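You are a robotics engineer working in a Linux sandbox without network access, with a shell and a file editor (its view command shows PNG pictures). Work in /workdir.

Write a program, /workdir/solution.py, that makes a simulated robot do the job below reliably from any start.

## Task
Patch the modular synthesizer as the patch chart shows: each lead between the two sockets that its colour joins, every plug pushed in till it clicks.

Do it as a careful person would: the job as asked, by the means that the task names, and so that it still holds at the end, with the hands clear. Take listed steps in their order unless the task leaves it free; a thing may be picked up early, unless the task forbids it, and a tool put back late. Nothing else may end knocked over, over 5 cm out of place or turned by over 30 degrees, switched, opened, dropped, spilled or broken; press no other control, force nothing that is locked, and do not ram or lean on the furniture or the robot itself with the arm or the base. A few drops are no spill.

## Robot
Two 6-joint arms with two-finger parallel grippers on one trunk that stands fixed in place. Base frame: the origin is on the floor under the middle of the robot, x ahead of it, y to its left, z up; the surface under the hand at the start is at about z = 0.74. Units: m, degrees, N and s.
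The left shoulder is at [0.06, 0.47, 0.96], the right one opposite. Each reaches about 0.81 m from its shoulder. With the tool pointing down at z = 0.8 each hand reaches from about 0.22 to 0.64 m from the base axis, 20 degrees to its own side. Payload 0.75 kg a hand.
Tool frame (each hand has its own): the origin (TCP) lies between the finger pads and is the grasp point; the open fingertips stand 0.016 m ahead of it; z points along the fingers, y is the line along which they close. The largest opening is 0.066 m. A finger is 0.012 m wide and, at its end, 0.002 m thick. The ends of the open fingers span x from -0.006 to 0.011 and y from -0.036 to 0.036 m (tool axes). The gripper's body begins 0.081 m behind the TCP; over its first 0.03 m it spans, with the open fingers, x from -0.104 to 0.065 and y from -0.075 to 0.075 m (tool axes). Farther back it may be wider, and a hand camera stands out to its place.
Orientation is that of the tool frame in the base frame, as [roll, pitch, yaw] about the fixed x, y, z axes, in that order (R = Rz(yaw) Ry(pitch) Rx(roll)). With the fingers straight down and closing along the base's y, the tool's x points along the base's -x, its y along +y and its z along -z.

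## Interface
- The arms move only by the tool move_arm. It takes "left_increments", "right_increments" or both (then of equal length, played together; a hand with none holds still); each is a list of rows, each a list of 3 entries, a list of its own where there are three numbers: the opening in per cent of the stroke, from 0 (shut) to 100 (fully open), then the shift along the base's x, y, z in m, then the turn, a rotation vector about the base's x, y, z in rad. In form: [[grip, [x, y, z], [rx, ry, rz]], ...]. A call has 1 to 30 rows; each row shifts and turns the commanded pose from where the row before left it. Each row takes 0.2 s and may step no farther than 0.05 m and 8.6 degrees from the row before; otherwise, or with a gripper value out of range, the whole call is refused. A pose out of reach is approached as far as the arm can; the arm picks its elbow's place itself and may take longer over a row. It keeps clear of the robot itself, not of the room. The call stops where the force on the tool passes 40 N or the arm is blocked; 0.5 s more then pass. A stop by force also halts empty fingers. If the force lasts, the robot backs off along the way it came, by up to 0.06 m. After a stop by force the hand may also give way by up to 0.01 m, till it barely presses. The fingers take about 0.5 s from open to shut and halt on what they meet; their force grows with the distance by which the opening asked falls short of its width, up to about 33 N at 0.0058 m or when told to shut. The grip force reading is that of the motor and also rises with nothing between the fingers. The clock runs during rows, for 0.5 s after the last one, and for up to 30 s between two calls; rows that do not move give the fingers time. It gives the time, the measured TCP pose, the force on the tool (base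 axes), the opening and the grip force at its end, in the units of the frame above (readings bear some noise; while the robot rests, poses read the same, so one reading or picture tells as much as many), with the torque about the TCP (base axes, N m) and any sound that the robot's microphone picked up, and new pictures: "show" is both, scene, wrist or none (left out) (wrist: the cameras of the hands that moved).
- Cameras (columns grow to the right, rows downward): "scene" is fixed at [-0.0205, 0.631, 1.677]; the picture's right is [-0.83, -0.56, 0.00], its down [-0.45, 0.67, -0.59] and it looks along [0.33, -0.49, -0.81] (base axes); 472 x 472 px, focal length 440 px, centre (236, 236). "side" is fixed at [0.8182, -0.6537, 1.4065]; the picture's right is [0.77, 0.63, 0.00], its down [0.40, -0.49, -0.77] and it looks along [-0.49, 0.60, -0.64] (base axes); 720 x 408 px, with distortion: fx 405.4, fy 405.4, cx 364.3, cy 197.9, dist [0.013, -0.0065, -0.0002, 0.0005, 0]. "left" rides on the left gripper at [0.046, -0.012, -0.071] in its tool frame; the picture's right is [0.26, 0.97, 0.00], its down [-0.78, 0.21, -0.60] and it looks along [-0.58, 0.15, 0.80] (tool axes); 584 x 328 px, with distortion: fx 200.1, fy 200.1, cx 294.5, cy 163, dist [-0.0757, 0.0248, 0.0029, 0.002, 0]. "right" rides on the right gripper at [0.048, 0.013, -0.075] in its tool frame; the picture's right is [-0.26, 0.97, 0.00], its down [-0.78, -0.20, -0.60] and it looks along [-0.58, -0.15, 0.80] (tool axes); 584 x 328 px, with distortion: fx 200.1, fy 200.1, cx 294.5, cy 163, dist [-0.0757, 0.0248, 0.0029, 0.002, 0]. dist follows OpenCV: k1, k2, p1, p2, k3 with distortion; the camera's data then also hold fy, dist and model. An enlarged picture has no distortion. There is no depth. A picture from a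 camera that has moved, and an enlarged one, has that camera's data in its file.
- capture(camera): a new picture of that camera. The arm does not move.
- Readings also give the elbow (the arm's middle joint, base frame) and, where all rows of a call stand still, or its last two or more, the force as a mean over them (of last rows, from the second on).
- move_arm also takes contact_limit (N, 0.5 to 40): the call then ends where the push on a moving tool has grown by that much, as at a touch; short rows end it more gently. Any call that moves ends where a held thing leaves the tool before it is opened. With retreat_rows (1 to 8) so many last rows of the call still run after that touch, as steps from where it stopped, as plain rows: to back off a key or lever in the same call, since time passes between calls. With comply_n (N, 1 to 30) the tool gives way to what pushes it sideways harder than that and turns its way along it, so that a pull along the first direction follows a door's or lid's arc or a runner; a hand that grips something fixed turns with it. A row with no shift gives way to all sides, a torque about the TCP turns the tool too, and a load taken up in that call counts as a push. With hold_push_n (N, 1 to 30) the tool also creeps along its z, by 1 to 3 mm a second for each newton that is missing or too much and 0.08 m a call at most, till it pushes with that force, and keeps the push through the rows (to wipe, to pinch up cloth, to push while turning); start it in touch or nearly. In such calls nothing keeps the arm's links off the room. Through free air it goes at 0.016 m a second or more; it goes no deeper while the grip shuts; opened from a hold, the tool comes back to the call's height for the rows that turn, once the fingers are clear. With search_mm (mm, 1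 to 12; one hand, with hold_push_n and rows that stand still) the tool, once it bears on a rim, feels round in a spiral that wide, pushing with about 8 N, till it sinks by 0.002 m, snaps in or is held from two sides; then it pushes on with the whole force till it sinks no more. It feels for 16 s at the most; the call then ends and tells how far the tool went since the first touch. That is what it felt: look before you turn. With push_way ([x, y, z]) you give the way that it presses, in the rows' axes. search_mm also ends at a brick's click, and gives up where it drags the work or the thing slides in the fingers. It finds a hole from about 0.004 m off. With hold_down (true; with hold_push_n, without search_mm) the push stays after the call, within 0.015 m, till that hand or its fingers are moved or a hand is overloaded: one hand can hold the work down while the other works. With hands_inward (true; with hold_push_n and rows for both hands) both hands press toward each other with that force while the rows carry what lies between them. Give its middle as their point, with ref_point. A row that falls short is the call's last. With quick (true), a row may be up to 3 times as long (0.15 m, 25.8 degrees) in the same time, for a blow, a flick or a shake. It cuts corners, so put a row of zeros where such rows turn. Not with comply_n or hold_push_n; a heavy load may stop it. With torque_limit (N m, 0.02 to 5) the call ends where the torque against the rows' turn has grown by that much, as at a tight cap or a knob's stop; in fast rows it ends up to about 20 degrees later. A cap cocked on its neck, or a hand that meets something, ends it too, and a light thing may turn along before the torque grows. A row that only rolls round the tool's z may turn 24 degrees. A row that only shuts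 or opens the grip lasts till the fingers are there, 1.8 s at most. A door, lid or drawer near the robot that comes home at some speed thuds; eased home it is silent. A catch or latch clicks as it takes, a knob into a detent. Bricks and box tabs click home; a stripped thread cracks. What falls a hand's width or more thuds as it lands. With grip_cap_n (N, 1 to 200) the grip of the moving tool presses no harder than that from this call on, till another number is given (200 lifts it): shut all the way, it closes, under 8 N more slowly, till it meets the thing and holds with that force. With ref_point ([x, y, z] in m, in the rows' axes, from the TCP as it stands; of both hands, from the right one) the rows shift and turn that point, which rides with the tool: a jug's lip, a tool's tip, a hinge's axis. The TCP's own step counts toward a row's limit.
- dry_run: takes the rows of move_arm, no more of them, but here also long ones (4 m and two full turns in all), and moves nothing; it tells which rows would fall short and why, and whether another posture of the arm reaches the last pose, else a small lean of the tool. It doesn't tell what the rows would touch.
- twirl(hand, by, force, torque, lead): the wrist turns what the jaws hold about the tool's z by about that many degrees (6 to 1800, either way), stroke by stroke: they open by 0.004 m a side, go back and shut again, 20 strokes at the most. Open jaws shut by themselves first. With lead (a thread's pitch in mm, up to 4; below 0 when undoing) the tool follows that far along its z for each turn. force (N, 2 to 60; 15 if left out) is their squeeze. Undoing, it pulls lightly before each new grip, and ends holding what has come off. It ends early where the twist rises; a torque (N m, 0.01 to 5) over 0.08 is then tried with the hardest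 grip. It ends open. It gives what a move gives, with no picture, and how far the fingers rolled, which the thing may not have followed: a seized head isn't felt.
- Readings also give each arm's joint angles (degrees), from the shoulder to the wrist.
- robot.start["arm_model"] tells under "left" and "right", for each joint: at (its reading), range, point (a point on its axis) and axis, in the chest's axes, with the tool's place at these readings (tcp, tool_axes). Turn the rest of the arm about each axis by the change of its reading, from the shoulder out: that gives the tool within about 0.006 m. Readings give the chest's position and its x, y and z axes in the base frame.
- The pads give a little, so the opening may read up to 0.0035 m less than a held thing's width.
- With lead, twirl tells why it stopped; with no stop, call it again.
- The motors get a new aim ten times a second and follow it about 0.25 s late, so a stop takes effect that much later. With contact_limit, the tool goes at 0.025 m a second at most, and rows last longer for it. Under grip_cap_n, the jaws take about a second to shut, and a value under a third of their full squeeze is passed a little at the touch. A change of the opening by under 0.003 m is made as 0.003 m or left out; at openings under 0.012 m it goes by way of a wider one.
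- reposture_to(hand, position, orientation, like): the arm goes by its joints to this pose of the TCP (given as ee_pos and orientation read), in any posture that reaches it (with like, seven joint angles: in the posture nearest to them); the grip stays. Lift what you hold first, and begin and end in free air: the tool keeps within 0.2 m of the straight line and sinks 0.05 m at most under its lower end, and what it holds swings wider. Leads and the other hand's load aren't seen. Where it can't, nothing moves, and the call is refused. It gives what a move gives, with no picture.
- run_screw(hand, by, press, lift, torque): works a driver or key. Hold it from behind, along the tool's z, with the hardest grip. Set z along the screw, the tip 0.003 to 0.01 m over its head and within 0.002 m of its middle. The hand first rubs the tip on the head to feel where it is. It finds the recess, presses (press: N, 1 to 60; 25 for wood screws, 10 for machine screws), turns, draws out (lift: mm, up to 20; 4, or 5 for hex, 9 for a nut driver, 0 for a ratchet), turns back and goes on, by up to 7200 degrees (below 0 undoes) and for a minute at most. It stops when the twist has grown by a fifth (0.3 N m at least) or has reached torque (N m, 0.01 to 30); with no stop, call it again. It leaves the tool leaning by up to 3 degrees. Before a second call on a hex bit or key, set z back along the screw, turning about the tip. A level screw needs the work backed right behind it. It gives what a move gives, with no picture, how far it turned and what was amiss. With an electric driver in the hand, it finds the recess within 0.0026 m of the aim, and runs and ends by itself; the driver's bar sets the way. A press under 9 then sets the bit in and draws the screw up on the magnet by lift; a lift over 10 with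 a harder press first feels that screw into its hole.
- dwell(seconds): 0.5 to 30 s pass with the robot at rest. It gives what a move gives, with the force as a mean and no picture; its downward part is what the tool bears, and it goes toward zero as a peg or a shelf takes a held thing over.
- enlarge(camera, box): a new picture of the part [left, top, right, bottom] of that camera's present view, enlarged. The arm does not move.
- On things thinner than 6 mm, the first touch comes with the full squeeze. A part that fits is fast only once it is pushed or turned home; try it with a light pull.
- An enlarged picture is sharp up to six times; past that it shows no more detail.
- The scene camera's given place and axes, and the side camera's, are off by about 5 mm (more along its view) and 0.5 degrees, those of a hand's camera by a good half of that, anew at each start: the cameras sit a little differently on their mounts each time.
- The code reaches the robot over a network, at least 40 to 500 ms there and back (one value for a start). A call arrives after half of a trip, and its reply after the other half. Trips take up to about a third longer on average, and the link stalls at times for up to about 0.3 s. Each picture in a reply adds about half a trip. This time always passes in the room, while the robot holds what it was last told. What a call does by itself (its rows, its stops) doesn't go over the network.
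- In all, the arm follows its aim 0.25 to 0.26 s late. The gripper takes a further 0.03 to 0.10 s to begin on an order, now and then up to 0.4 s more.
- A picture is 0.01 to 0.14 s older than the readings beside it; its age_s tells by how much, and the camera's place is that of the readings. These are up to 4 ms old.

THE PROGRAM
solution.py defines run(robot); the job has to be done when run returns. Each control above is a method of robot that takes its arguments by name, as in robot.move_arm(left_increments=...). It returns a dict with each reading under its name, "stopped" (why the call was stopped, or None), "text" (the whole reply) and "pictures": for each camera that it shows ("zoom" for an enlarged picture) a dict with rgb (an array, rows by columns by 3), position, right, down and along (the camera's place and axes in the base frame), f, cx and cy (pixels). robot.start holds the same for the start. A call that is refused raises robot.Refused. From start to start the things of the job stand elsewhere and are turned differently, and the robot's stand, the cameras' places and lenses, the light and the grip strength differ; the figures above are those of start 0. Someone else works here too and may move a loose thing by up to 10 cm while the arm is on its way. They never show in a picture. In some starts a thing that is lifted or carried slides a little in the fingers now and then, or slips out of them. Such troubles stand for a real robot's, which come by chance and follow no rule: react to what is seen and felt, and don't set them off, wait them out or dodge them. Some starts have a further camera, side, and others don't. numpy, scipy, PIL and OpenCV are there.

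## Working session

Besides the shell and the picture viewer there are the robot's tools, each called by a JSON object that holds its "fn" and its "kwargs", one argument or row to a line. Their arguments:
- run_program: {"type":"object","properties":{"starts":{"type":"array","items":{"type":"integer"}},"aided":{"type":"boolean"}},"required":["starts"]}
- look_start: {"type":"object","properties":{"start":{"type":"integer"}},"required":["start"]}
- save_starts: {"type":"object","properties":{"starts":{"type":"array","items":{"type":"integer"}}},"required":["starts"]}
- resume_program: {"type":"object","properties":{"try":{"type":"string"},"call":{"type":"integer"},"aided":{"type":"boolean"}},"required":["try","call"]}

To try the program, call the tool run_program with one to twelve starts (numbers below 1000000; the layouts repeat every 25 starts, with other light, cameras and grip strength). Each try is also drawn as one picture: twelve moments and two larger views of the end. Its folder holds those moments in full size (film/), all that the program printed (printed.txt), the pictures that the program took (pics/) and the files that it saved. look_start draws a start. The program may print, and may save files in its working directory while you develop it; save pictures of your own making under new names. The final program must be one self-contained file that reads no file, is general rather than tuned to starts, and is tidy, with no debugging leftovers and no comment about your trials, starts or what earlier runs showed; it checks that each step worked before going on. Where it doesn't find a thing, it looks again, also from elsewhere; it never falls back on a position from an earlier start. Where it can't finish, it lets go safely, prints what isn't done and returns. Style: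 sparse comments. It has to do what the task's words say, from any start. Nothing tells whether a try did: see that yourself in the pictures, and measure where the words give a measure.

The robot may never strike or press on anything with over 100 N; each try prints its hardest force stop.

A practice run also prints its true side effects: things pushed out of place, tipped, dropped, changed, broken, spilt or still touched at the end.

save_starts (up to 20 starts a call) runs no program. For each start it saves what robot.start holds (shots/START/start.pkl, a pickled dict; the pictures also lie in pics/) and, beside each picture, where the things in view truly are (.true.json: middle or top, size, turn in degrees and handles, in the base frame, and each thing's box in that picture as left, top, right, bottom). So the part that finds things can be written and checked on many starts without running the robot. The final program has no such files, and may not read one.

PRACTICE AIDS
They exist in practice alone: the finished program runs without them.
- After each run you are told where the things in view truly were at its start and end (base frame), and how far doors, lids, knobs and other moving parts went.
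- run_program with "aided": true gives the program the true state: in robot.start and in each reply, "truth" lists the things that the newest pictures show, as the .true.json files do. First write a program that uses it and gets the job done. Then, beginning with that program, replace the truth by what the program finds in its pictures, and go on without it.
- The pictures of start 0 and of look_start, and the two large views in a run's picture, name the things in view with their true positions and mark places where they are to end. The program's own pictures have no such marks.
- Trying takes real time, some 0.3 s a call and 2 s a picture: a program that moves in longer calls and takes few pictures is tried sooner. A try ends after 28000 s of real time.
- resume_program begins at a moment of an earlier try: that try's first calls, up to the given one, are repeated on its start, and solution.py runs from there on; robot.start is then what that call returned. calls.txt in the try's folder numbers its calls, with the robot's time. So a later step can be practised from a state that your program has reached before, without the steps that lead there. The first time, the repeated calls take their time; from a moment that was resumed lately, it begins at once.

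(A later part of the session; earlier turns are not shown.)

```bash
cd /workdir; cat src/e_rig.py
```

```text
# ---------------------------------------------------------------- moving and looking

STAND_FRONT, STAND_TOP = 0.19, 0.835


class Rig:
    """The two arms and what they have to keep clear of."""

    def __init__(self, robot):
        self.robot = robot
        self.left, self.right = self.arms = [Arm(robot.start, side) for side in ('left', 'right')]
        self.panel = pose([0.48, 0, 0.8])
        self.chart = None
        self.seated = {}
        self.colour = None
        self.clicks = 0

    @property
    def table(self):
        return place(self.panel)[2] - PANEL_HEIGHT

    def other(self, arm):
        return self.right if arm is self.left else self.left

    def call(self, name, **arguments):
        try:
            reply = getattr(self.robot, name)(**arguments)
        except self.robot.Refused as refusal:
            raise Failed('%s was refused: %s' % (name, refusal))
        self.clicks += any('snap' in line or 'click' in line for line in reply['text'].split('\n') if line.startswith('heard'))
        if 'left_ee_pos' in reply:
            for arm in self.arms:
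                arm.read(reply)
        return reply

    def room(self, points, without=None):
        """Distance from points to the table, the synthesizer with its knobs and plugs, the chart and the robot's stand."""
        local = (points - place(self.panel)) @ self.panel[:3, :3]
        gap = np.minimum(points[..., 2] - self.table, box_distance(local, CASE_LOW, CASE_HIGH))
        posts = [(knob, 0.011, 0.017) for knob in KNOBS]
        posts += [(SOCKETS[key], BARREL_RADIUS, 0.052) for key in self.seated if key != without]
        near = gap < 0.11
        close, least = local[near], gap[near]
        for foot, radius, height in posts:
            aside = np.hypot(close[:, 0] - foot[0], close[:, 1] - foot[1]) - radius
            above = close[:, 2] - height
            least = np.minimum(least, np.hypot(over(aside), over(above)) + np.minimum(np.maximum(aside, above), 0))
        gap[near] = least
        stand = np.hypot(over(points[..., 0] - STAND_FRONT), over(points[..., 2] - STAND_TOP))
        return np.minimum.reduce([gap, stand, self.chart_distance(points)])

    def chart_distance(self, points):
        sheet = pose([0.55, 0, self.table]) @ ry(-CHART_LEAN) if self.chart is None else self.chart
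        local = (points - place(sheet)) @ sheet[:3, :3]
        return box_distance(local, np.array([-0.2, -CHART_HALF_WIDTH, -0.25]), np.array([CHART_HEIGHT, CHART_HALF_WIDTH, 0.003]))

    def body(self, arm, joints, opening=None, hold=None):
        points, radii = arm.balls(joints, arm.opening if opening is None else opening)
        radii = radii + np.minimum(0.3 * radii, 0.006)
        if hold is not None:
            points = np.concatenate([points, apply(arm.forward(joints) @ hold, PLUG_BALLS[:, :3])], -2)
            radii = np.r_[radii, PLUG_BALLS[:, 3]]
        return points, radii

    def clearance(self, body, against=None, without=None):
        points, radii = body
        gap = (self.room(points, without) - radii).min(-1)
        return gap if against is None else np.minimum(gap, apart(body, against))

    def standing(self, arm):
        return self.body(arm, arm.joints, hold=arm.hold)

    def drive(self, arm, commands, show='none'):
        commands = np.clip(commands, *JOINT_STOPS)
        rows = arm.rows(commands)
        for first in range(0, len(rows), 30):
            reply = self.call('move_arm', show=show if first + 30 >= len(rows) else 'none',
                              **{arm.side + '_increments': rows[first:first + 30]})
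            if reply['stopped'] or 'out of reach' in reply['text']:
                arm.command = arm.reading
                raise Failed('the %s arm was stopped: %s' % (arm.side, reply['stopped'] or 'out of reach'))
        arm.command = commands[-1]
        return reply

    def follow(self, arm, path, speed=0.2, **options):
        reply = self.drive(arm, arm.commands(path, speed), **options)
        note('   miss', arm.side, between(arm.forward(path[-1]), arm.tool)[:3] * 1000, (path[-1] - arm.joints) / DEG) #dev
        return reply

    def relax(self, arm):
        self.drive(arm, np.linspace(arm.command, arm.reading - sag(arm.joints), 5)[[1, 2, 3, 4, 4]])

    def glide(self, arm, tool, speed=0.08, **options):
        """A straight move of the tool."""
        start = arm.tool
        path = arm.solve(start @ nudge(np.linspace(0, 1, 21)[1:, None] * between(start, tool)))
        if path[:, 2].min() < 8 * DEG or abs(np.diff(np.vstack([arm.joints, path]), axis=0)).max() > 0.5:
            raise Unreachable('a straight move is out of reach')
        return self.follow(arm, path, speed, **options)

    def settle(self, arm, tool, tolerance):
        miss = between(arm.tool, tool)
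        if norm(miss[:3]) > tolerance or norm(miss[3:]) > 1.5 * DEG:
            self.glide(arm, tool, 0.05)

    def set_grip(self, arm, opening):
        arm.grip = opening
        self.drive(arm, np.array([arm.command] * 2))

    def other_end(self, arm=None):
        """Where the lead in work is plugged in or held, other than by this arm; None if nowhere."""
        plugs = [each.tool @ each.hold for each in self.arms if each is not arm and each.hold is not None]
        plugs += [self.seat(key) for key, colour in self.seated.items() if colour == self.colour]
        return boot(plugs[0]) if plugs else None

    def seat(self, key):
        return self.panel @ pose(SOCKETS[key] + BARREL_END * Z) @ ry(np.pi)

    def route(self, arm, goal):
        start, against, tether = arm.joints, self.standing(self.other(arm)), self.other_end(arm)
        opening = max(arm.opening, arm.grip)

        def paths(bends, count):
            t = np.linspace(0, 1, count + 1)[1:, None]
            return (start + t * (goal - start) + 3 * t * (1 - t) ** 2 * bends[..., None, :6]
                    + 3 * t * t * (1 - t) * bends[..., None, 6:])

        def gaps(joints):
            return self.clearance(self.body(arm, joints, opening, arm.hold), against)

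        ends = np.minimum(gaps(np.array([start, goal])), 0.035)
        share = np.linspace(0, 1, 21)[1:]
        span = max(abs(goal - start).max(), 0.02) * 0.08
        wanted = np.minimum(0.035, np.minimum(ends[0] + share * span, ends[1] + (1 - share) * span)) - 0.002
        allowed = max(arm.strain(start), arm.strain(goal)) + 0.01

        def faults(bends):
            joints = paths(bends, 20)
            out = over(wanted - gaps(joints)).max(-1) + 0.1 * over(arm.strain(joints) - allowed).max(-1)
            if tether is not None and arm.hold is not None:
                reach = norm(boot(arm.forward(joints) @ arm.hold) - tether)
                out += over(reach - np.maximum(reach[..., [0, -1]].max(-1, keepdims=True), LEASH)).max(-1) * 0.3
            return out

        bends = np.zeros(12)
        if faults(bends) > 0.004:
            bends, _ = minimise(lambda b: 100 * faults(b) + 0.3 * norm(b * np.tile([1, 1, 1, 0.4, 0.4, 0.2], 2)),
                                bends, np.full(12, 0.7), rounds=12, size=50, first=150)
            if gaps(paths(bends, 40)).min() < min(ends.min(), 0.004) - 0.004:
                raise Unreachable('no free way for the %s arm' % arm.side)
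        return paths(bends, 40)

    def travel(self, arm, goal, **options):
        return self.follow(arm, self.route(arm, goal), 0.2 if arm.hold is None else 0.15, **options)

    def view(self, arm, reply=None):
        reply = reply or self.call('capture', camera=arm.side)
        return View(reply['pictures'][arm.side], arm.tool @ arm.mount, arm.cast)

    def zoom(self, arm, points, margin):
        """An enlarged picture from a hand's camera that takes in the points."""
        camera, lens = arm.tool @ arm.mount, arm.lens
        pixels = np.nan_to_num(lens.project(np.reshape(points, (-1, 3)), camera))
        pad = lens.f[0] * margin / norm(np.reshape(points, (-1, 3)) - place(camera)).min()
        half = np.minimum(np.maximum(np.ptp(pixels, axis=0) / 2 + pad, lens.size / 12), lens.size / 2 - 1)
        middle = np.clip((pixels.min(0) + pixels.max(0)) / 2, half, lens.size - 1 - half)
        box = np.r_[middle - half, middle + half].round().astype(int).tolist()
        return View(self.call('enlarge', camera=arm.side, box=box)['pictures']['zoom'], camera, arm.cast)

    def viewpoint(self, arm, point, distance, azimuth=None, tilt=25 * DEG, roll=0.0, aim=-13 * DEG):
        """Joint angles from which the hand's camera sees a point, the tool about as azimuth, tilt and roll say."""
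        if azimuth is None:
            azimuth = np.arctan2(*(point - arm.shoulder)[1::-1])
        wish, against = np.array([azimuth, tilt, roll, distance]), self.standing(self.other(arm))

        def joints(x):
            return arm.solve(pose(point) @ rz(x[..., 0]) @ ry(np.pi - x[..., 1]) @ rz(x[..., 2])
                             @ pose(-place(arm.mount) - x[..., 3:] * vec(np.sin(aim), 0, np.cos(aim))))

        def cost(x):
            q = joints(x)
            gap = self.clearance(self.body(arm, q, max(arm.opening, arm.grip), arm.hold), against)
            return 30 * arm.strain(q) + 300 * over(0.025 - gap) + (((x - wish) * [1, 1.5, 0.7, 8]) ** 2).sum(-1)

        best, _ = minimise(cost, wish, [1.2, 0.7, 1.5, 0.6 * distance], rounds=8, size=100, first=400)
        if arm.strain(joints(best)) > 0.02:
            raise Unreachable('no view for the %s hand' % arm.side)
        return joints(best)

    def look(self, arm, point, distance, **wish):
        return self.view(arm, self.travel(arm, self.viewpoint(arm, point, distance, **wish), show='wrist'))

    def park(self, arm):
        goal = arm.solve(pose(arm.shoulder + [0.3, -0.04 * arm.sign, 0]) @ ry(np.pi))
        if abs(goal - arm.joints).max() > 0.05:
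            self.travel(arm, goal)

    def level(self, view, camera):
        """The panel's pose on the table, from a camera's pose in its frame."""
        panel = view.pose @ inv(camera)
        ray = place(panel) - place(view.pose)
        middle = place(panel) + ray * (place(self.panel)[2] - place(panel)[2]) / ray[2]
        return pose(middle) @ rz(np.arctan2(panel[1, 0], panel[0, 0]))

    def glimpse(self):
        """A rough place of the panel, from the fixed camera."""
        picture = self.call('capture', camera='scene')['pictures']['scene']
        view = View(picture, camera_pose(picture))
        sighting = sight_panel(view, self.panel)
        if sighting:
            self.panel = self.level(view, sighting[0])

    def panel_moved(self, arm, view):
        """Whether the synthesizer has left its place; if so, it is found again."""
        rings = find_rings(view, self.panel, (0.08, 0.17))
        note('rings', len(rings), (norm(RINGS[:, None] - rings).min(0) < 0.004).sum()) #dev
        if (norm(RINGS[:, None] - rings).min(0) < 0.004).sum() > max(1, len(rings) / 2):
            return False
        for distance in (0.24, 0.3):
            view = self.look(arm, place(self.panel), distance)
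            sighting = sight_panel(view, self.panel)
            if sighting:
                panel = self.level(view, sighting[0])
                if norm(apply(panel, RINGS) - apply(self.panel, RINGS)).max() > 0.004:
                    self.panel = panel
                    return True
                break
        return False

    def read_chart(self):
        point, marks = np.array([0.76, place(self.panel)[1], self.table + 0.1]), {}
        for arm, distance, tilt, aside in ((self.left, 0.5, 45, 0), (self.right, 0.42, 35, 0), (self.left, 0.38, 25, 0.15),
                                           (self.right, 0.45, 45, -0.15), (self.left, 0.33, 30, 0), (self.right, 0.33, 15, 0)):
            arm.grip = 0.012
            view = self.look(arm, point + aside * Y * (self.chart is None), distance, tilt=tilt * DEG, aim=-14 * DEG)
            chart = find_chart(view, self.table)
            if chart is not None:
                self.chart, point = chart, apply(chart, CHART_DOTS[:len(RINGS)]).mean(0)
                marks.update(read_chart(view, chart))
            self.park(arm)
            patch = {colour: [key for key in marks if marks[key] == colour] for colour in COLOURS}
            note('chart', None if chart is None else place(chart), patch) #dev
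            if all(len(keys) == 2 for keys in patch.values()):
                return patch
            marks = {key: colour for key, colour in marks.items() if len(patch[colour]) <= 2}
        raise Failed('the chart could not be read')

    def calibrate(self):
        for arm in self.arms:
            self.park(arm)
        self.glimpse()
        calibration = Calibration(self.arms, self.panel)
        for arm in self.arms:
            for shift in ([0.45, 0.03, -0.06], [0.5, 0.1, -0.08], [0.4, -0.05, -0.04]):
                tool = pose(arm.shoulder + np.multiply(shift, [1, arm.sign, 1])) @ ry(190 * DEG)
                picture = self.travel(arm, arm.solve(tool), show='wrist')['pictures'][arm.side]
                arm.cast = colour_cast(picture['rgb'])
                edges = finger_edges(View(picture, arm.given_mount), arm.opening)
                if edges and len(edges[0]) > 45:
                    calibration.edges.append((arm, *edges))
                    break
            calibration.solve()
            arm.grip, seen = 0.012, 0
            for aside, distance, swing, tilt, roll in SURVEY:
                point = apply(self.panel, [[-0.02, aside * arm.sign, 0]])[0]
                azimuth = np.arctan2(*(point - arm.shoulder)[1::-1]) + swing * DEG * arm.sign
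                view = self.look(arm, point, distance, azimuth=azimuth, tilt=tilt * DEG, roll=roll * DEG * arm.sign)
                sighting = sight_panel(view, self.panel, 6 if seen > 1 else 8)
                if sighting and (seen < 2 or norm(place(self.panel @ sighting[0]) - place(view.pose)) < 0.015):
                    calibration.sightings.append((arm, arm.reading, *sighting))
                    self.panel, seen = calibration.solve(), seen + 1
                if seen == 7:
                    break
            if seen < 4:
                raise Failed('the panel was not found')
            self.park(arm)


# Views of the panel: place along it, distance, and the tool's swing, tilt and roll.
SURVEY = [(0, 0.33, 0, 25, 0), (0, 0.27, 0, 35, 50), (0.04, 0.2, 25, 30, -50), (0.04, 0.22, 0, 25, -130),
          (0, 0.19, 0, 30, 0), (0.05, 0.2, -25, 20, 90), (0, 0.21, -10, 35, 140), (0, 0.38, 0, 30, 20), (0.05, 0.25, 15, 15, 0),
          (0, 0.25, -15, 35, -30), (-0.03, 0.28, 0, 45, 30), (0.03, 0.18, 10, 30, 40)]


def bulk(body):
    """A body without its fingers."""
    return body[0][..., 2 * len(FINGER_BALLS):, :], body[1][2 * len(FINGER_BALLS):]


def apart(body, other):
    (a, a_radii), (b, b_radii) = body, other
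    squares = dot(a, a)[..., :, None] + dot(b, b)[..., None, :] - 2 * a @ np.swapaxes(b, -1, -2)
    return (np.sqrt(over(squares)) - a_radii[:, None] - b_radii).min((-1, -2))
```

```bash
cd /workdir; sed -n 1,330p src/f_job.py
```

```text
# ---------------------------------------------------------------- finding loose plugs

class Finder(Rig):
    def __init__(self, robot):
        super().__init__(robot)
        self.hints = {colour: [] for colour in COLOURS}

    def case_distance(self, points):
        return box_distance((points - place(self.panel)) @ self.panel[:3, :3] * [1, 1, 0] - 0.03 * Z, CASE_LOW, CASE_HIGH)

    def support(self, view, ray):
        """Where a ray meets a barrel that lies on the synthesizer or on the table; None if it meets neither."""
        eye = place(view.pose)
        top, low = (eye + ray * (height + BARREL_RADIUS - eye[2]) / ray[2] for height in (place(self.panel)[2], self.table))
        point = top if self.case_distance(top) < 0 else low
        clear = self.chart_distance(np.linspace(eye, point, 80)).min() > 0.002
        return point if clear and 0.12 < point[0] < 0.85 and abs(point[1]) < 0.8 else None

    def locate(self, view, colour, guess):
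        """A loose plug near a guessed place, with its score: lying flat if that fits, else in any pose."""
        ray = unit(guess - place(view.pose))
        point, flat = self.support(view, ray), (None, -1)
        if point is not None:
            flat = fit_plug([view], colour, near(facing(point, X)), [0.002, 0.015, 0.015, 6.3, 0.2])
        if flat[1] > 0.8:
            return flat
        sight = facing(guess - 0.01 * ray, ray)
        plug, score = fit_plug([view], colour, lambda x: pose(apply(sight, x[..., None, :3])[..., 0, :]) @ rz(x[..., 3])
                               @ ry(np.pi / 2 + x[..., 4]), [0.015, 0.015, 0.05, 6.3, 1.6])
        return (plug, score - 0.1) if score - 0.1 > flat[1] and self.room(ends(plug)).min() > -0.006 else flat

    def spot(self, arm, view):
        """The loose plugs of the lead in work that a picture shows."""
        known = [self.seat(key) for key in self.seated if self.seated[key] == self.colour]
        known += [each.tool @ each.hold for each in self.arms if each.hold is not None]
        found = []
        for ray in barrels(view, self.colour, self.table + BARREL_RADIUS)[:6]:
            point = self.support(view, ray)
            if point is None or len(found + known) > 1 or any(hidden(view, point, plug, 0.004) for plug in known + found):
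                continue
            plug, score = self.locate(view, self.colour, point)
            note('   spot', self.colour, place(plug) * 1000, axis(plug), score) #dev
            if 0.45 < score < 0.85:
                plug, score = self.locate(self.zoom(arm, place(plug), 0.055), self.colour, place(plug))
                note('   spot zoomed', place(plug) * 1000, axis(plug), score) #dev
            if (score > 0.7 and view.shows(place(plug) + np.outer([-0.025, 0.025], axis(plug))).all()
                    and not any(hidden(view, place(plug), each) for each in known + found)):
                found.append(plug)
        return found

    def remember(self, view):
        """Notes where the leads that come later seem to lie."""
        for colour in [each for each in COLOURS if not self.hints[each] and each not in (self.colour, *self.seated.values())]:
            for ray in barrels(view, colour, self.table + BARREL_RADIUS)[:3]:
                point = self.support(view, ray)
                if point is not None and self.case_distance(point) > 0 and self.locate(view, colour, point)[1] > 0.7:
                    self.hints[colour] = [point]
                    break

    def covered(self, arm, view, points):
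        """Which places the hand's camera sees well: near enough, clear of the fingers and with nothing in the way."""
        sight = points - place(view.pose)
        local = sight @ arm.tool[:3, :3]
        free = self.room(points - np.array([0.02, 0.04, 0.07, 0.12])[:, None, None, None] * unit(sight)).min(0) > 0
        return (free & (norm(sight) < 0.45) & (local[..., 0] > -0.4 * local[..., 2])
                & view.shows(points, 0.03 * view.f[0] / norm(sight)[..., None]))

    def find(self, arms, views=14):
        """Loose plugs of the lead in work; looks at the likeliest place not yet seen till one is found."""
        points = vec(*np.mgrid[0.22:0.8:0.02, -0.72:0.73:0.02], self.table + BARREL_RADIUS)
        points[self.case_distance(points) < 0, 2] += PANEL_HEIGHT
        aside = points[..., 1] - place(self.panel)[1]
        hints, tether = self.hints[self.colour], self.other_end()
        if hints or tether is not None:
            odds = sum(np.exp(-norm((points - hint)[..., :2]) / 0.07) for hint in hints) + np.full(aside.shape, 0.002)
        else:
            odds = np.exp(-((points[..., 0] - 0.55) / 0.15) ** 2 - ((abs(aside) - 0.32) / 0.2) ** 2) + 0.01
        odds *= (self.chart_distance(points) > 0.005) * (1 if tether is None else norm(points - tether) < CORD + 0.08)
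        odds *= np.max([arm.sign * aside > -0.15 for arm in arms], 0)
        for turn in range(views):
            point = points.reshape(-1, 3)[blur(odds, 2.5).argmax()]
            arm = max(arms, key=lambda arm: arm.sign * (point - place(self.panel))[1])
            if len(arms) > 1:
                self.park(self.other(arm))
            arm.grip = STROKE
            odds *= np.where(norm((points - point)[..., :2]) < 0.05, 0.3, 1)
            try:
                view = self.look(arm, point, 0.27 if hints else 0.34, tilt=(8, 20, 0)[turn % 3] * DEG, aim=-15 * DEG)
            except Unreachable:
                continue
            odds *= np.where(self.covered(arm, view, points), 0.02, 1)
            self.remember(view)
            found = self.spot(arm, view)
            note('find', self.colour, point, [place(each) * 1000 for each in found]) #dev
            if found:
                others = [hint for hint in hints if len(found) < 2 and norm(hint - place(found[0])) > 0.1]
                self.hints[self.colour] = others[-1:] + [place(plug) for plug in found]
                return found
        raise Failed('no loose %s plug was found' % self.colour)


# ---------------------------------------------------------------- handling plugs

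PAD = 0.0037
# Places along a plug where the fingers close on it.
PIN_GRIP, NECK_GRIP, BARREL_GRIP, REAR_GRIP = 0.034, 0.011, -0.004, -0.009


def grasp(angle, along, depth):
    """A plug's pose in the tool's frame: its angle to the fingers, where on it they close, and where in them it lies."""
    return pose(vec(PAD, 0, depth)) @ ry(angle) @ pose(vec(0, 0, -along))


def grip_place(hold):
    return dot([PAD, 0, 0.008] - place(hold), axis(hold))


def grip_angle(hold):
    return np.arctan2(hold[0, 2], hold[2, 2])


def from_behind(hold):
    return 8 * DEG < grip_angle(hold) < 52 * DEG and grip_place(hold) < 0.008 and norm(np.cross(
        [PAD, 0, 0.006] - place(hold), axis(hold))) < 0.007


def fits(opening, hold):
    """Whether the fingers' opening is that of this grip."""
    return 0.0035 < opening < 0.0065 if grip_place(hold) > BARREL_END + 0.003 else 0.0115 < opening < 0.0155


def nearest_roll(plug, hold, tool):
    """The pose nearest to the tool's that holds the plug so."""
    tools = plug @ rz(np.linspace(-np.pi, np.pi, 1441)) @ inv(hold)
    return tools[norm(between(tool, tools)[:, 3:]).argmin()]


def posed(x):
    """A plug's pose from its place, heading and slope."""
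    return pose(x[..., :3]) @ rz(x[..., 3]) @ ry(np.pi / 2 + x[..., 4])


def dangling(tool, hold):
    """Soft cost of a hand's attitude: from behind, the cable has to hang away from the camera."""
    if from_behind(hold):
        return 5 * axis(tool, 1)[..., 2] ** 2 + 3 * over(-axis(tool, 0)[..., 2])
    return 2 * over(axis(tool)[..., 2] + 0.3)


class Handler(Finder):
    def ready_place(self, arm):
        """In front of the panel, so that the cable hangs clear of the sockets."""
        return apply(self.panel, [[-0.13, 0.08 * arm.sign, 0.13]])[0]

    def open_place(self, arm):
        return np.array([0.44, place(self.panel)[1] + 0.32 * arm.sign, self.table + BARREL_RADIUS])

    def clutter(self, view, plug):
        """Places around a plug where a cable or another plug lies."""
        points = place(plug) + vec(*np.mgrid[-0.06:0.06:0.0014, -0.06:0.06:0.0014], -0.004).reshape(-1, 3)
        points = points[rod_distance(points, *ends(plug)) < 0.022]
        points = points[sample(coloured(view), view.project(points)) > 0.5]
        return points[~hidden(view, points, plug, 0.002)]

    def plan_pick(self, arm, plug, by_pin=True, clutter=np.zeros((0, 3))):
        against = self.standing(self.other(arm))

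        def tools(x):
            return plug @ rz(x[..., 0]) @ inv(grasp(x[..., 1], x[..., 3], x[..., 2]))

        def cost(x, along, leeway, opening):
            tool = tools(x)
            q, before = arm.solve(tool), arm.solve(tool @ pose(-0.045 * Z))
            gap = self.clearance(self.body(arm, q, opening), against)
            local = abs(apply(inv(tool), clutter) - [PAD, 0, 0])
            caught = ((local[..., 0] < 0.008) & (local[..., 1] < opening / 2 + 0.004)).sum(-1)
            return (arm.awkward(q) + 30 * arm.strain(before) + 2000 * over(-gap) + 8 * axis(tool, 1)[..., 2] ** 2
                    + 0.5 * (x[..., 1] + 80 * DEG) ** 2 + 300 * over(x[..., 2] - 0.012) + 30 * abs(x[..., 2] - 0.004)
                    + 0.1 * ((x[..., 3] - along) / leeway) ** 4 + np.minimum(0.06 * caught, 1.5 + 0.01 * caught))

        pin, barrel = [(PIN_GRIP, 0.004, 0.022), (PIN_GRIP, 0.004, 0.014)], [(REAR_GRIP, 0.004, 0.027), (REAR_GRIP, 0.004, 0.022)]
        options = []
        for (along, leeway, opening), penalty in zip(pin + barrel if by_pin else barrel + pin, (0, 0.3, 1.5, 1.8)):
            if not options or min(options)[0] > penalty + 0.3:
                best, value = minimise(lambda x: cost(x, along, leeway, opening), [0, -75 * DEG, 0.009, along],
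                                       [np.pi, 50 * DEG, 0.005, leeway], size=200, first=1000)
                options.append((value + penalty, opening, best))
        value, opening, best = min(options)
        note('   pick plan', arm.side, best[:2] / DEG, best[2:] * 1000, opening, value, len(clutter), arm.solve(tools(best)) / DEG) #dev
        return value, tools(best), opening

    def pick(self, arm, plug, by_pin):
        value, tool, opening = self.plan_pick(arm, plug, by_pin)
        for _ in range(3):
            if value > 10:
                raise Failed('the %s plug cannot be reached' % self.colour)
            arm.grip = 0.045
            self.travel(arm, arm.solve(tool @ pose(-0.045 * Z)))
            view = self.zoom(arm, ends(plug), 0.025)
            plug, score = self.locate(view, self.colour, place(plug))
            if score < 0.7:
                raise Failed('the %s plug is not where it was' % self.colour)
            value, tool, opening = self.plan_pick(arm, plug, by_pin, self.clutter(view, plug))
            note('close', place(plug) * 1000, self.table * 1000, axis(plug), score, 'plan', value, opening * 1000) #dev
            miss = between(arm.tool, tool @ pose(-0.045 * Z))
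            if value < 10 and norm(miss[:3]) < 0.035 and norm(miss[3:]) < 25 * DEG:
                break
        else:
            raise Failed('no steady view of the %s plug' % self.colour)
        arm.grip = opening
        self.glide(arm, tool @ pose(-0.016 * Z))
        self.settle(arm, tool @ pose(-0.014 * Z), 0.0035)
        self.glide(arm, tool @ pose(0.001 * Z), 0.04)
        self.take(arm, plug, tool)
        self.hints[self.colour] = [hint for hint in self.hints[self.colour] if norm(hint - place(plug)) > 0.02] or [place(plug)]
        self.glide(arm, pose(0.05 * Z) @ arm.tool)
        self.inspect(arm)

    def take(self, arm, plug, tool):
        hold = inv(arm.tool) @ plug
        note('at grip', between(tool, arm.tool)[:3] * 1000, arm.wrench[:3]) #dev
        self.set_grip(arm, 0)
        note('gripped', arm.side, arm.opening * 1000, place(hold) * 1000) #dev
        if not fits(arm.opening, hold):
            self.let_go(arm)
            raise Failed('the %s hand missed the plug' % arm.side)
        arm.hold = arm.anchor = pose(place(hold) * [1, 0, 1]) @ ry(grip_angle(hold))

    def let_go(self, arm, back=0.05):
        arm.hold = None
        self.set_grip(arm, 0.026)
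        self.glide(arm, arm.tool @ pose(-back * Z))

    def inspect(self, arm, also=np.zeros((0, 3))):
        """Measures where the plug lies in the fingers."""
        arm.unsure = True
        if not fits(arm.opening, arm.anchor):
            raise Failed('the %s hand has lost its grip on the plug' % arm.side)
        for margin, spread in ((0.018, 3.0), (0.04, 3.6)):
            view = self.zoom(arm, np.vstack([ends(arm.tool @ arm.hold), also]), margin)
            plug, score = fit_plug([view], self.colour, slipped(arm.tool @ arm.anchor, grip_place(arm.anchor)),
                                   np.full(5, spread), True)
            hold = inv(arm.tool) @ plug
            note('in hand', arm.side, place(hold) * 1000, float(grip_angle(hold) / DEG), 'along', grip_place(hold) * 1000, 'score', score, arm.opening * 1000) #dev
            if score > 0.6:
                arm.hold, arm.unsure = hold, False
                return view
        raise Failed('the plug was not seen in the %s hand' % arm.side)

    def carry(self, arm, home, more=lambda plugs, body: 0):
        """Brings the held plug near a place; more adds to the cost of a pose."""
        against = self.standing(self.other(arm))

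        def joints(x):
            return arm.solve(posed(x) @ rz(x[..., 5]) @ inv(arm.hold))

        def cost(x):
            q = joints(x)
            body = self.body(arm, q, hold=arm.hold)
            return (arm.awkward(q) + 200 * over(0.04 - self.clearance(body, against)) + dangling(arm.forward(q), arm.hold)
                    + 0.2 * x[..., 3] ** 2 + x[..., 4] ** 2 + 60 * norm(x[..., :3] - home) ** 2 + more(posed(x), body))

        best, value = minimise(cost, np.r_[home, 0, 0.2, 0], [0.08, 0.1, 0.06, 1.5, 0.6, np.pi], size=150, first=800)
        note('carry', arm.side, best[:3] * 1000, best[3:] / DEG, value) #dev
        self.travel(arm, joints(best))

    def trailing(self, mate, held):
        """Where a lead's loose plug ends up when the other one is carried to a place."""
        toward = (held - boot(mate)) * [1, 1, 0]
        drag = norm(toward) - np.sqrt(over(CORD ** 2 - (held[2] - self.table) ** 2))
        return facing(place(mate) + drag * unit(toward), -unit(toward)) if drag > 0.01 else mate

    def tow(self, arm, mate):
        """Draws the lead's other plug into the open if it would be left where the hand can hardly get at it."""
        if self.plan_pick(arm, self.trailing(mate, self.ready_place(arm)))[0] > 1.2:
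            goal = self.open_place(arm)
            self.carry(arm, goal + 0.2 * unit((goal - place(mate)) * [1, 1, 0]) + 0.33 * Z)
            mate = facing(goal, X)
        self.hints[self.colour] = [place(self.trailing(mate, self.ready_place(arm)))]

    def put_down(self, arm):
        """Lays the plug on the open table, its pin pointing ahead."""
        home, tether, against = self.open_place(arm), self.other_end(arm), self.standing(self.other(arm))
        if tether is None and self.hints[self.colour]:
            tether = self.hints[self.colour][-1]

        def tools(x):
            return posed(x) @ rz(x[..., 5]) @ inv(arm.hold)

        def cost(x):
            q, plug = arm.solve(tools(x)), ends(posed(x))
            gap = self.clearance(self.body(arm, q, 0.026, arm.hold), against)
            out = arm.awkward(q) + 2000 * over(0.002 - gap) + 100 * (x[..., 2] - self.table) + 10 * norm(x[..., :3] - home) ** 2
            out += 60 * over(0.06 - self.case_distance(plug)).max(-1) + 0.5 * x[..., 3] ** 2 + 2 * axis(tools(x), 1)[..., 2] ** 2
            return out if tether is None else out + 60 * over(norm(plug[..., 0, :] - tether) - LEASH)

        best, value = minimise(cost, np.r_[home + [-0.06, -0.1 * arm.sign, 0.02], 0, 0.4, 0], [0.15, 0.25, 0.025, 1, 0.7, np.pi], rounds=20)
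        note('put down', arm.side, best[:3] * 1000, best[3:] / DEG, value) #dev
        self.travel(arm, arm.solve(pose(0.06 * Z) @ tools(best)))
        self.glide(arm, tools(best), 0.06)
        self.hints[self.colour].append(best[:3])
        self.let_go(arm)

    def plan_handover(self, giver, hold):
        taker, tether, home = self.other(giver), self.other_end(giver), self.ready_place(giver)

        def joints(x):
            tools = (giver, posed(x) @ rz(x[..., 5]) @ inv(giver.hold)), (taker, posed(x) @ rz(x[..., 6]) @ inv(hold))
            return [arm.solve(tool @ pose(-back * Z)) for arm, tool in tools for back in (0, 0.045)]

        def cost(x):
            give, after, take, before = joints(x)
            a, b = self.body(giver, give, 0.022), self.body(taker, take, 0.032)
            eye = place(taker.forward(before) @ taker.mount)
            sight = np.linspace(eye, x[..., :3], 6, axis=-2)[..., :5, :], np.full(5, 0.008)
            out = giver.awkward(give) + taker.awkward(take) + 30 * taker.strain(before) + 10 * giver.strain(after)
            out += 200 * (over(0.03 - self.clearance(a)) + over(0.03 - self.clearance(b)) + over(0.012 - apart(a, b)))
            out += 40 * (over(0.028 - np.minimum(apart(bulk(a), b), apart(a, bulk(b)))) + over(-apart(sight, a)))
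            out += dangling(giver.forward(give), giver.hold) + dangling(taker.forward(take), hold)
            out += 0.3 * x[..., 3] ** 2 + 2 * (x[..., 4] - 0.35) ** 2 + 30 * norm(x[..., :3] - home) ** 2
            # So that the turn toward the socket leaves the cable on the giver's side.
            out += from_behind(hold) * over(-taker.sign * take[..., 5])
            return out if tether is None else out + 40 * over(norm(boot(posed(x)) - tether) - LEASH)

        best, value = minimise(cost, np.r_[home, 0, 0.35, 0, np.pi], [0.06, 0.08, 0.04, 1, 0.4, np.pi, 0.5 if from_behind(hold) else np.pi],
                               rounds=18, size=150, first=1000)
        note('handover plan', best[:3] * 1000, best[3:] / DEG, value, joints(best)[0] / DEG, joints(best)[2] / DEG) #dev
        return value, joints(best)
```

```bash
cd /workdir; sed -n 331,640p src/f_job.py
```

```text
    def hand_over(self, giver, hold):
        taker = self.other(giver)
        value, (give, _, take, before) = self.plan_handover(giver, hold)
        if value > 2.5:
            giver.unsure = True
            raise Failed('the plug cannot be passed on as the %s hand holds it' % giver.side)
        if apart(self.body(giver, give, hold=giver.hold), self.standing(taker)) < 0.03:
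            self.park(taker)
        planned = giver.hold
        self.travel(giver, give)
        self.inspect(giver)
        if norm(ends(giver.hold) - ends(planned)).max() > 0.012:
            return
        taker.grip = 0.04
        self.travel(taker, before)
        plug = giver.tool @ giver.hold
        seen, score = fit_plug([self.zoom(taker, ends(plug), 0.02)], self.colour, near(plug), [0.005, 0.005, 0.005, 0.08, 0.08], True)
        note('taker sees', between(plug, seen)[:3] * 1000, between(plug, seen)[3:] / DEG, score) #dev
        if score > 0.65:
            plug = seen
        else:
            self.inspect(giver)
            plug = giver.tool @ giver.hold
        tool = nearest_roll(plug, hold, taker.forward(take))
        taker.grip = 0.03
        self.glide(taker, tool @ pose(-0.025 * Z))
        self.glide(taker, tool, 0.05)
        self.settle(taker, tool, 0.0025)
        snap(self, place(plug), 0.25) #dev
        self.take(taker, plug, tool)
        self.let_go(giver)
        self.inspect(taker)


# ---------------------------------------------------------------- the job

def shoulder_hold(angle):
    """The fingers shut on the boot, their tips against the back of the barrel."""
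    return pose([0.0075, 0, 0.0163]) @ ry(angle) @ pose(0.0183 * Z)


def behind_hold(angle):
    return grasp(angle, BARREL_GRIP, 0.004)


def reach_order(arm, key):
    """Sockets far from an arm come first, so that it need not reach over a plug."""
    return 3 * arm.sign * SOCKETS[key][1]


class Job(Handler):
    def __init__(self, robot):
        super().__init__(robot)
        self.patch, self.unclicked, self.single = {}, set(), False

    def plan_insert(self, arm, key, holds=behind_hold):
        """Cost, tool's pose and grip angle for a plug that is home; holds gives the grip for an angle."""
        ring = place(self.seat(key)) - BARREL_END * Z
        others = np.array([place(self.seat(each)) + z * Z for each in self.seated if each != key for z in (0, 0.02, 0.04)] + [Z]) - ring

        def tools(x):
            return self.seat(key) @ rz(x[..., 0]) @ inv(holds(x[..., 1]))

        def cost(x):
            tool = tools(x)
            q, before = arm.solve(tool), arm.solve(pose(0.08 * Z) @ tool)
            gap = self.clearance(self.body(arm, q, 0.024), without=key)
            sight = unit(place(tool @ arm.mount) + 0.044 * Z - ring)[..., None, :]
            blocked = over(0.018 - np.where(dot(others, sight) > 0, norm(np.cross(others, sight)), 1)).max(-1)
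            return (arm.awkward(q) + arm.awkward(before) + 300 * over(0.004 - gap) + 40 * blocked
                    + 3 * (x[..., 1] - 25 * DEG) ** 2 + 30 * over(abs(x[..., 1] - 30 * DEG) - 13 * DEG))

        best, value = minimise(cost, [0, 33 * DEG], [np.pi, 15 * DEG], rounds=8, size=100, first=500)
        note('insert plan', arm.side, key, best / DEG, value, arm.solve(tools(best)) / DEG) #dev
        return value, tools(best), grip_angle(holds(best[1]))

    def stand_by(self, arm, key, tool):
        """Brings the second plug of a lead within its reach of the socket, out of the other hand's way."""
        other = self.other(arm)
        bodies = [self.body(other, other.solve(each), 0.03, other.hold) for each in (tool, pose(0.09 * Z) @ tool)]
        tethers = np.array([boot(self.seat(key)), boot(self.seat(key)) + 0.09 * Z, self.other_end(arm)])
        self.carry(arm, self.ready_place(arm) + 0.07 * arm.sign * Y, lambda plugs, body: (
            sum(100 * over(0.06 - apart(body, each)) for each in bodies)
            + 60 * over(norm(boot(plugs)[..., None, :] - tethers) - LEASH + 0.02).max(-1)))

    def line_up(self, arm, key):
        """The tool's pose with its plug home in the socket, from a picture of both; also the ring's pose and the picture."""
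        ring = self.panel @ pose(SOCKETS[key])
        view = self.inspect(arm, [place(ring)])
        if not from_behind(arm.hold):
            raise Failed('the plug has slipped in the fingers')
        seen, share = centre_ring(view, ring, arm.tool @ arm.hold)
        note('ring', place(inv(ring) @ seen) * 1000, share, 'tip', apply(inv(seen), ends(arm.tool @ arm.hold))[1] * 1000) #dev
        ring = seen if share > 0.3 else ring
        return nearest_roll(ring @ pose(BARREL_END * Z) @ ry(np.pi), arm.hold, arm.tool), ring, view

    def press(self, arm, home, force, sway, advance=0.003):
        """Pushes straight down while rocking the plug, so that no side load jams it; gives the way left to home."""
        height = place(arm.tool - home)[2] - advance
        joints = arm.solve(pose(height * Z) @ home)
        friction = 0.8 * PLAY * np.sign(arm.solve(pose((height - 0.004) * Z) @ home) - joints) * [0, 1, 1, 0, 0, 0]
        turn, radius = np.arange(12) * np.pi / 4, sway * np.array([0.4, 0.8, 1, 1, 1, 1, 0.8, 0.6, 0.5, 0.4, 0.2, 0])
        commands = joints - arm.offset - sag(joints) + friction + arm.yielding(
            joints, vec(radius * np.cos(turn), radius * np.sin(turn), -force, 0, 0, 0))
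        commands += np.outer(over(1 - np.arange(1, 13) / 3), arm.command - commands[-1])
        self.drive(arm, commands)
        note('press', force, (place(arm.tool) - place(home)) * 1000, arm.wrench[:3], self.clicks) #dev
        return place(arm.tool - home)[2]

    def free_side(self, arm, view, ring):
        """A step from the ring's middle to where no cable lies."""
        turn = np.arange(16) * np.pi / 8
        steps = 0.009 * vec(np.cos(turn), np.sin(turn), 0)
        points = place(ring) + steps[:, None] * np.array([0.4, 0.7, 1, 1.3])[:, None] + 0.002 * Z
        cable = np.where(hidden(view, points, arm.tool @ arm.hold), 0.1, sample(coloured(view), view.project(points))).mean(1)
        return steps[ndimage.gaussian_filter1d(cable, 1.5, mode='wrap').argmin()]

    def enter(self, arm, key):
        """Sets the pin into the socket; gives the tool's pose with the plug home."""
        error = np.zeros(3)
        for attempt in range(5):
            home, ring, view = self.line_up(arm, key)
            home = pose(-error) @ home
            above = pose((PIN_LENGTH + 0.014) * Z) @ home
            if norm(ends(arm.tool @ arm.hold) - ends(above @ arm.hold)).max() > 0.007:
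                self.glide(arm, above, 0.04)
                home, ring, view = self.line_up(arm, key)
                home = pose(-error) @ home
            # After a miss the pin slides in from the side, which shoves a cable off the hole.
            aside = self.free_side(arm, view, ring) * (attempt % 2)
            self.glide(arm, pose(aside + (PIN_LENGTH + 0.006) * Z) @ home, 0.04)
            self.settle(arm, pose(aside + (PIN_LENGTH + 0.005) * Z) @ home, 0.0018)
            if aside.any():
                self.glide(arm, pose(aside + PIN_LENGTH * Z) @ home, 0.02)
                self.glide(arm, pose(PIN_LENGTH * Z) @ home, 0.01)
            self.glide(arm, pose((PIN_LENGTH - 0.003) * Z) @ home, 0.02)
            left = place(arm.tool - home)[2]
            note('down', (place(arm.tool) - place(home)) * 1000, arm.wrench[:3]) #dev
            for _ in range(3):
                before, left = left, self.press(arm, home, 2.5, 2, 0.004)
                if left < PIN_LENGTH - 0.006 or before - left < 0.001:
                    break
            if left < PIN_LENGTH - 0.006:
                return home
            # The tip rests on the ring, which tells its distance from the camera better than a picture does.
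            self.relax(arm)
            _, ring, view = self.line_up(arm, key)
            sight = ends(arm.tool @ arm.hold)[1] + PIN_RADIUS * Z - place(view.pose)
            error = sight * ((place(ring) + PIN_RADIUS * Z - place(view.pose))[2] / sight[2] - 1)
            note('stalled', error * 1000) #dev
            error *= norm(error) < 0.004
            self.glide(arm, pose(0.014 * Z) @ arm.tool, 0.04)
        raise Failed('the pin did not find its socket')

    def push_home(self, arm, key, home, forces):
        clicks = self.clicks
        try:
            for force in forces:
                if self.press(arm, home, force, 4) < -0.005 or self.clicks > clicks:
                    break
            self.relax(arm)
        finally:
            if self.clicks > clicks:
                self.unclicked.discard(key)
            self.let_go(arm, 0.07)
        snap(self, place(self.panel) + [-0.05, 0, 0], 0.3) #dev

    def insert(self, arm, key):
        tool = self.plan_insert(arm, key, lambda _: arm.hold)[1]
        if self.other(arm).hold is None:
            self.park(self.other(arm))
        else:
            self.stand_by(self.other(arm), key, tool)
        above = arm.solve(pose((PIN_LENGTH + 0.06) * Z) @ tool)
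        if self.panel_moved(arm, self.view(arm, self.travel(arm, above, show='wrist'))):
            return
        if abs(above - arm.joints).max() > 0.1:
            self.travel(arm, above)
        self.inspect(arm)
        if from_behind(arm.hold):
            self.glide(arm, pose((PIN_LENGTH + 0.014) * Z) @ nearest_roll(self.seat(key), arm.hold, tool))
            checkpoint(self) #dev
            home = self.enter(arm, key)
            self.seated[key] = self.colour
            self.unclicked.add(key)
            self.push_home(arm, key, home, BARREL_FORCES)

    def standing_plug(self, view, key):
        """How far a plug stands out of its socket, with the picture's score."""
        plug, score = fit_plug([view], self.seated[key], near(self.seat(key) @ pose(-0.008 * Z)), [0.002, 0.002, 0.03, 0.05, 0.05], True)
        note('stands', key, place(inv(self.seat(key)) @ plug) * 1000, score) #dev
        return place(plug - self.seat(key))[2], score

    def drive_home(self, key):
        """Pushes on the back of a plug that stands in its socket but has not clicked."""
        plans = [(*self.plan_insert(arm, key, shoulder_hold)[:2], arm) for arm in self.arms if arm.hold is None]
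        _, home, arm = min(plans, key=lambda plan: plan[0])
        if self.other(arm).hold is None:
            self.park(self.other(arm))
        arm.grip = 0.03
        self.travel(arm, arm.solve(pose(0.02 * Z) @ home @ pose(-0.035 * Z)))
        height, score = self.standing_plug(self.zoom(arm, ends(self.seat(key)), 0.025), key)
        if score < 0.55 or height > PIN_LENGTH - 0.002:
            self.hints[self.seated.pop(key)].append(place(self.seat(key)))
            self.unclicked.discard(key)
            raise Failed('the plug does not stand in its socket')
        self.glide(arm, pose((max(height, 0) + 0.003) * Z) @ home, 0.04)
        self.settle(arm, pose((max(height, 0) + 0.003) * Z) @ home, 0.0015)
        self.set_grip(arm, 0)
        note('on boot', arm.opening * 1000) #dev
        self.push_home(arm, key, home, SHOULDER_FORCES)
        if key in self.unclicked:
            if abs(height) > 0.0015:
                raise Failed('the plug did not click')
            self.unclicked.discard(key)

    def choose(self, keys, handy):
        """The plan, arm and socket to go on with; handy is the arm that can get the plug soonest."""
        plans = [(self.plan_insert(arm, key), arm, key) for key in keys for arm in self.arms]
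        return min(plans, key=lambda p: p[0][0] + 1.2 * (p[1] is not handy) + reach_order(*p[1:]))

    def fetch(self, arms, keys, views=14):
        """Picks up a loose plug: by its pin for the other arm, by its barrel if it has to come back to this one."""
        plugs = self.find(arms, views)
        choices = [min(((self.plan_pick(arm, plug)[0] + norm(place(plug) - arm.shoulder), arm, plug) for arm in arms),
                       key=lambda choice: choice[0]) for plug in plugs]
        # Of two easy ones the harder first, as the other is drawn along.
        choices.sort(key=lambda choice: -choice[0] if choice[0] < 1.6 else choice[0])
        _, arm, plug = choices[0]
        if self.other(arm).hold is None:
            self.park(self.other(arm))
        self.pick(arm, plug, self.choose(keys, self.other(arm))[1] is not arm)
        if len(choices) > 1:
            self.tow(arm, choices[1][2])

    def step(self, keys):
        """Takes the lead in work one move nearer to its open sockets."""
        holders = sorted((arm for arm in self.arms if arm.hold is not None), key=lambda arm: not from_behind(arm.hold))
        if not holders:
            return self.fetch(self.arms, keys)
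        holder, other = holders[0], self.other(holders[0])
        by_pin = grip_place(holder.hold) > BARREL_END
        if from_behind(holder.hold):
            value, key = min((self.plan_insert(holder, key, lambda _: holder.hold)[0] + reach_order(holder, key), key) for key in keys)
            if value < 4:
                if len(keys) > 1 and other.hold is None and not self.single:
                    self.single = True
                    return self.fetch([other], [each for each in keys if each != key], 4)
                return self.insert(holder, key)
        (_, _, angle), arm, _ = self.choose(keys, other if by_pin else holder)
        if other.hold is not None:
            self.put_down(other)
        elif arm is other and by_pin:
            self.hand_over(holder, behind_hold(angle))
        elif arm is holder and not by_pin:
            self.hand_over(holder, grasp(-80 * DEG, PIN_GRIP + 0.001, 0.008))
        else:
            self.put_down(holder)

    def recover(self, start_over):
        """Gets the hands out of contact, and empties those whose grip is in doubt."""
        for arm in self.arms:
            if arm.hold is not None and arm.opening < 0.0015:
                arm.hold = None
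                self.hints[self.colour].append(place(arm.tool))
            if arm.hold is None and arm.grip < 0.01:
                self.set_grip(arm, 0.026)
            if self.clearance(self.standing(arm)) < 0.02:
                self.glide(arm, pose(0.05 * Z) @ arm.tool)
        for arm in self.arms:
            if arm.hold is not None and (start_over or arm.unsure):
                self.put_down(arm)

    def patch_lead(self, colour):
        self.colour, self.single, troubles, pending = colour, False, 0, False
        for _ in range(24):
            keys = [key for key in self.patch[colour] if key not in self.seated]
            loose = [key for key in self.patch[colour] if key in self.unclicked]
            try:
                if pending:
                    self.recover(troubles % 3 == 0)
                    pending = False
                if troubles >= MOST_TROUBLES or not keys + loose:
                    break
                checkpoint(self) #dev
                self.drive_home(loose[0]) if loose else self.step(keys)
            except Failed as trouble:
                print('%s lead: %s' % (colour, trouble))
                note('TROUBLE', trouble) #dev
                snap(self, place(self.panel), 0.5) #dev
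                troubles, pending = troubles + 1, True
                if troubles > MOST_TROUBLES + 1:
                    break

    def work(self):
        if not self.patch:
            self.calibrate()
            self.patch = self.read_chart()
        # Near sockets first: the cables hang toward the robot.
        for colour in sorted(self.patch, key=lambda c: (sorted(-row for _, row in self.patch[c])[::-1], -max(self.patch[c])[0])):
            self.patch_lead(colour)
        for arm in self.arms:
            self.park(arm)


BARREL_FORCES, SHOULDER_FORCES, MOST_TROUBLES = (7, 12, 17, 20, 23, 25), (6, 14, 20, 25, 29, 32), 6
```

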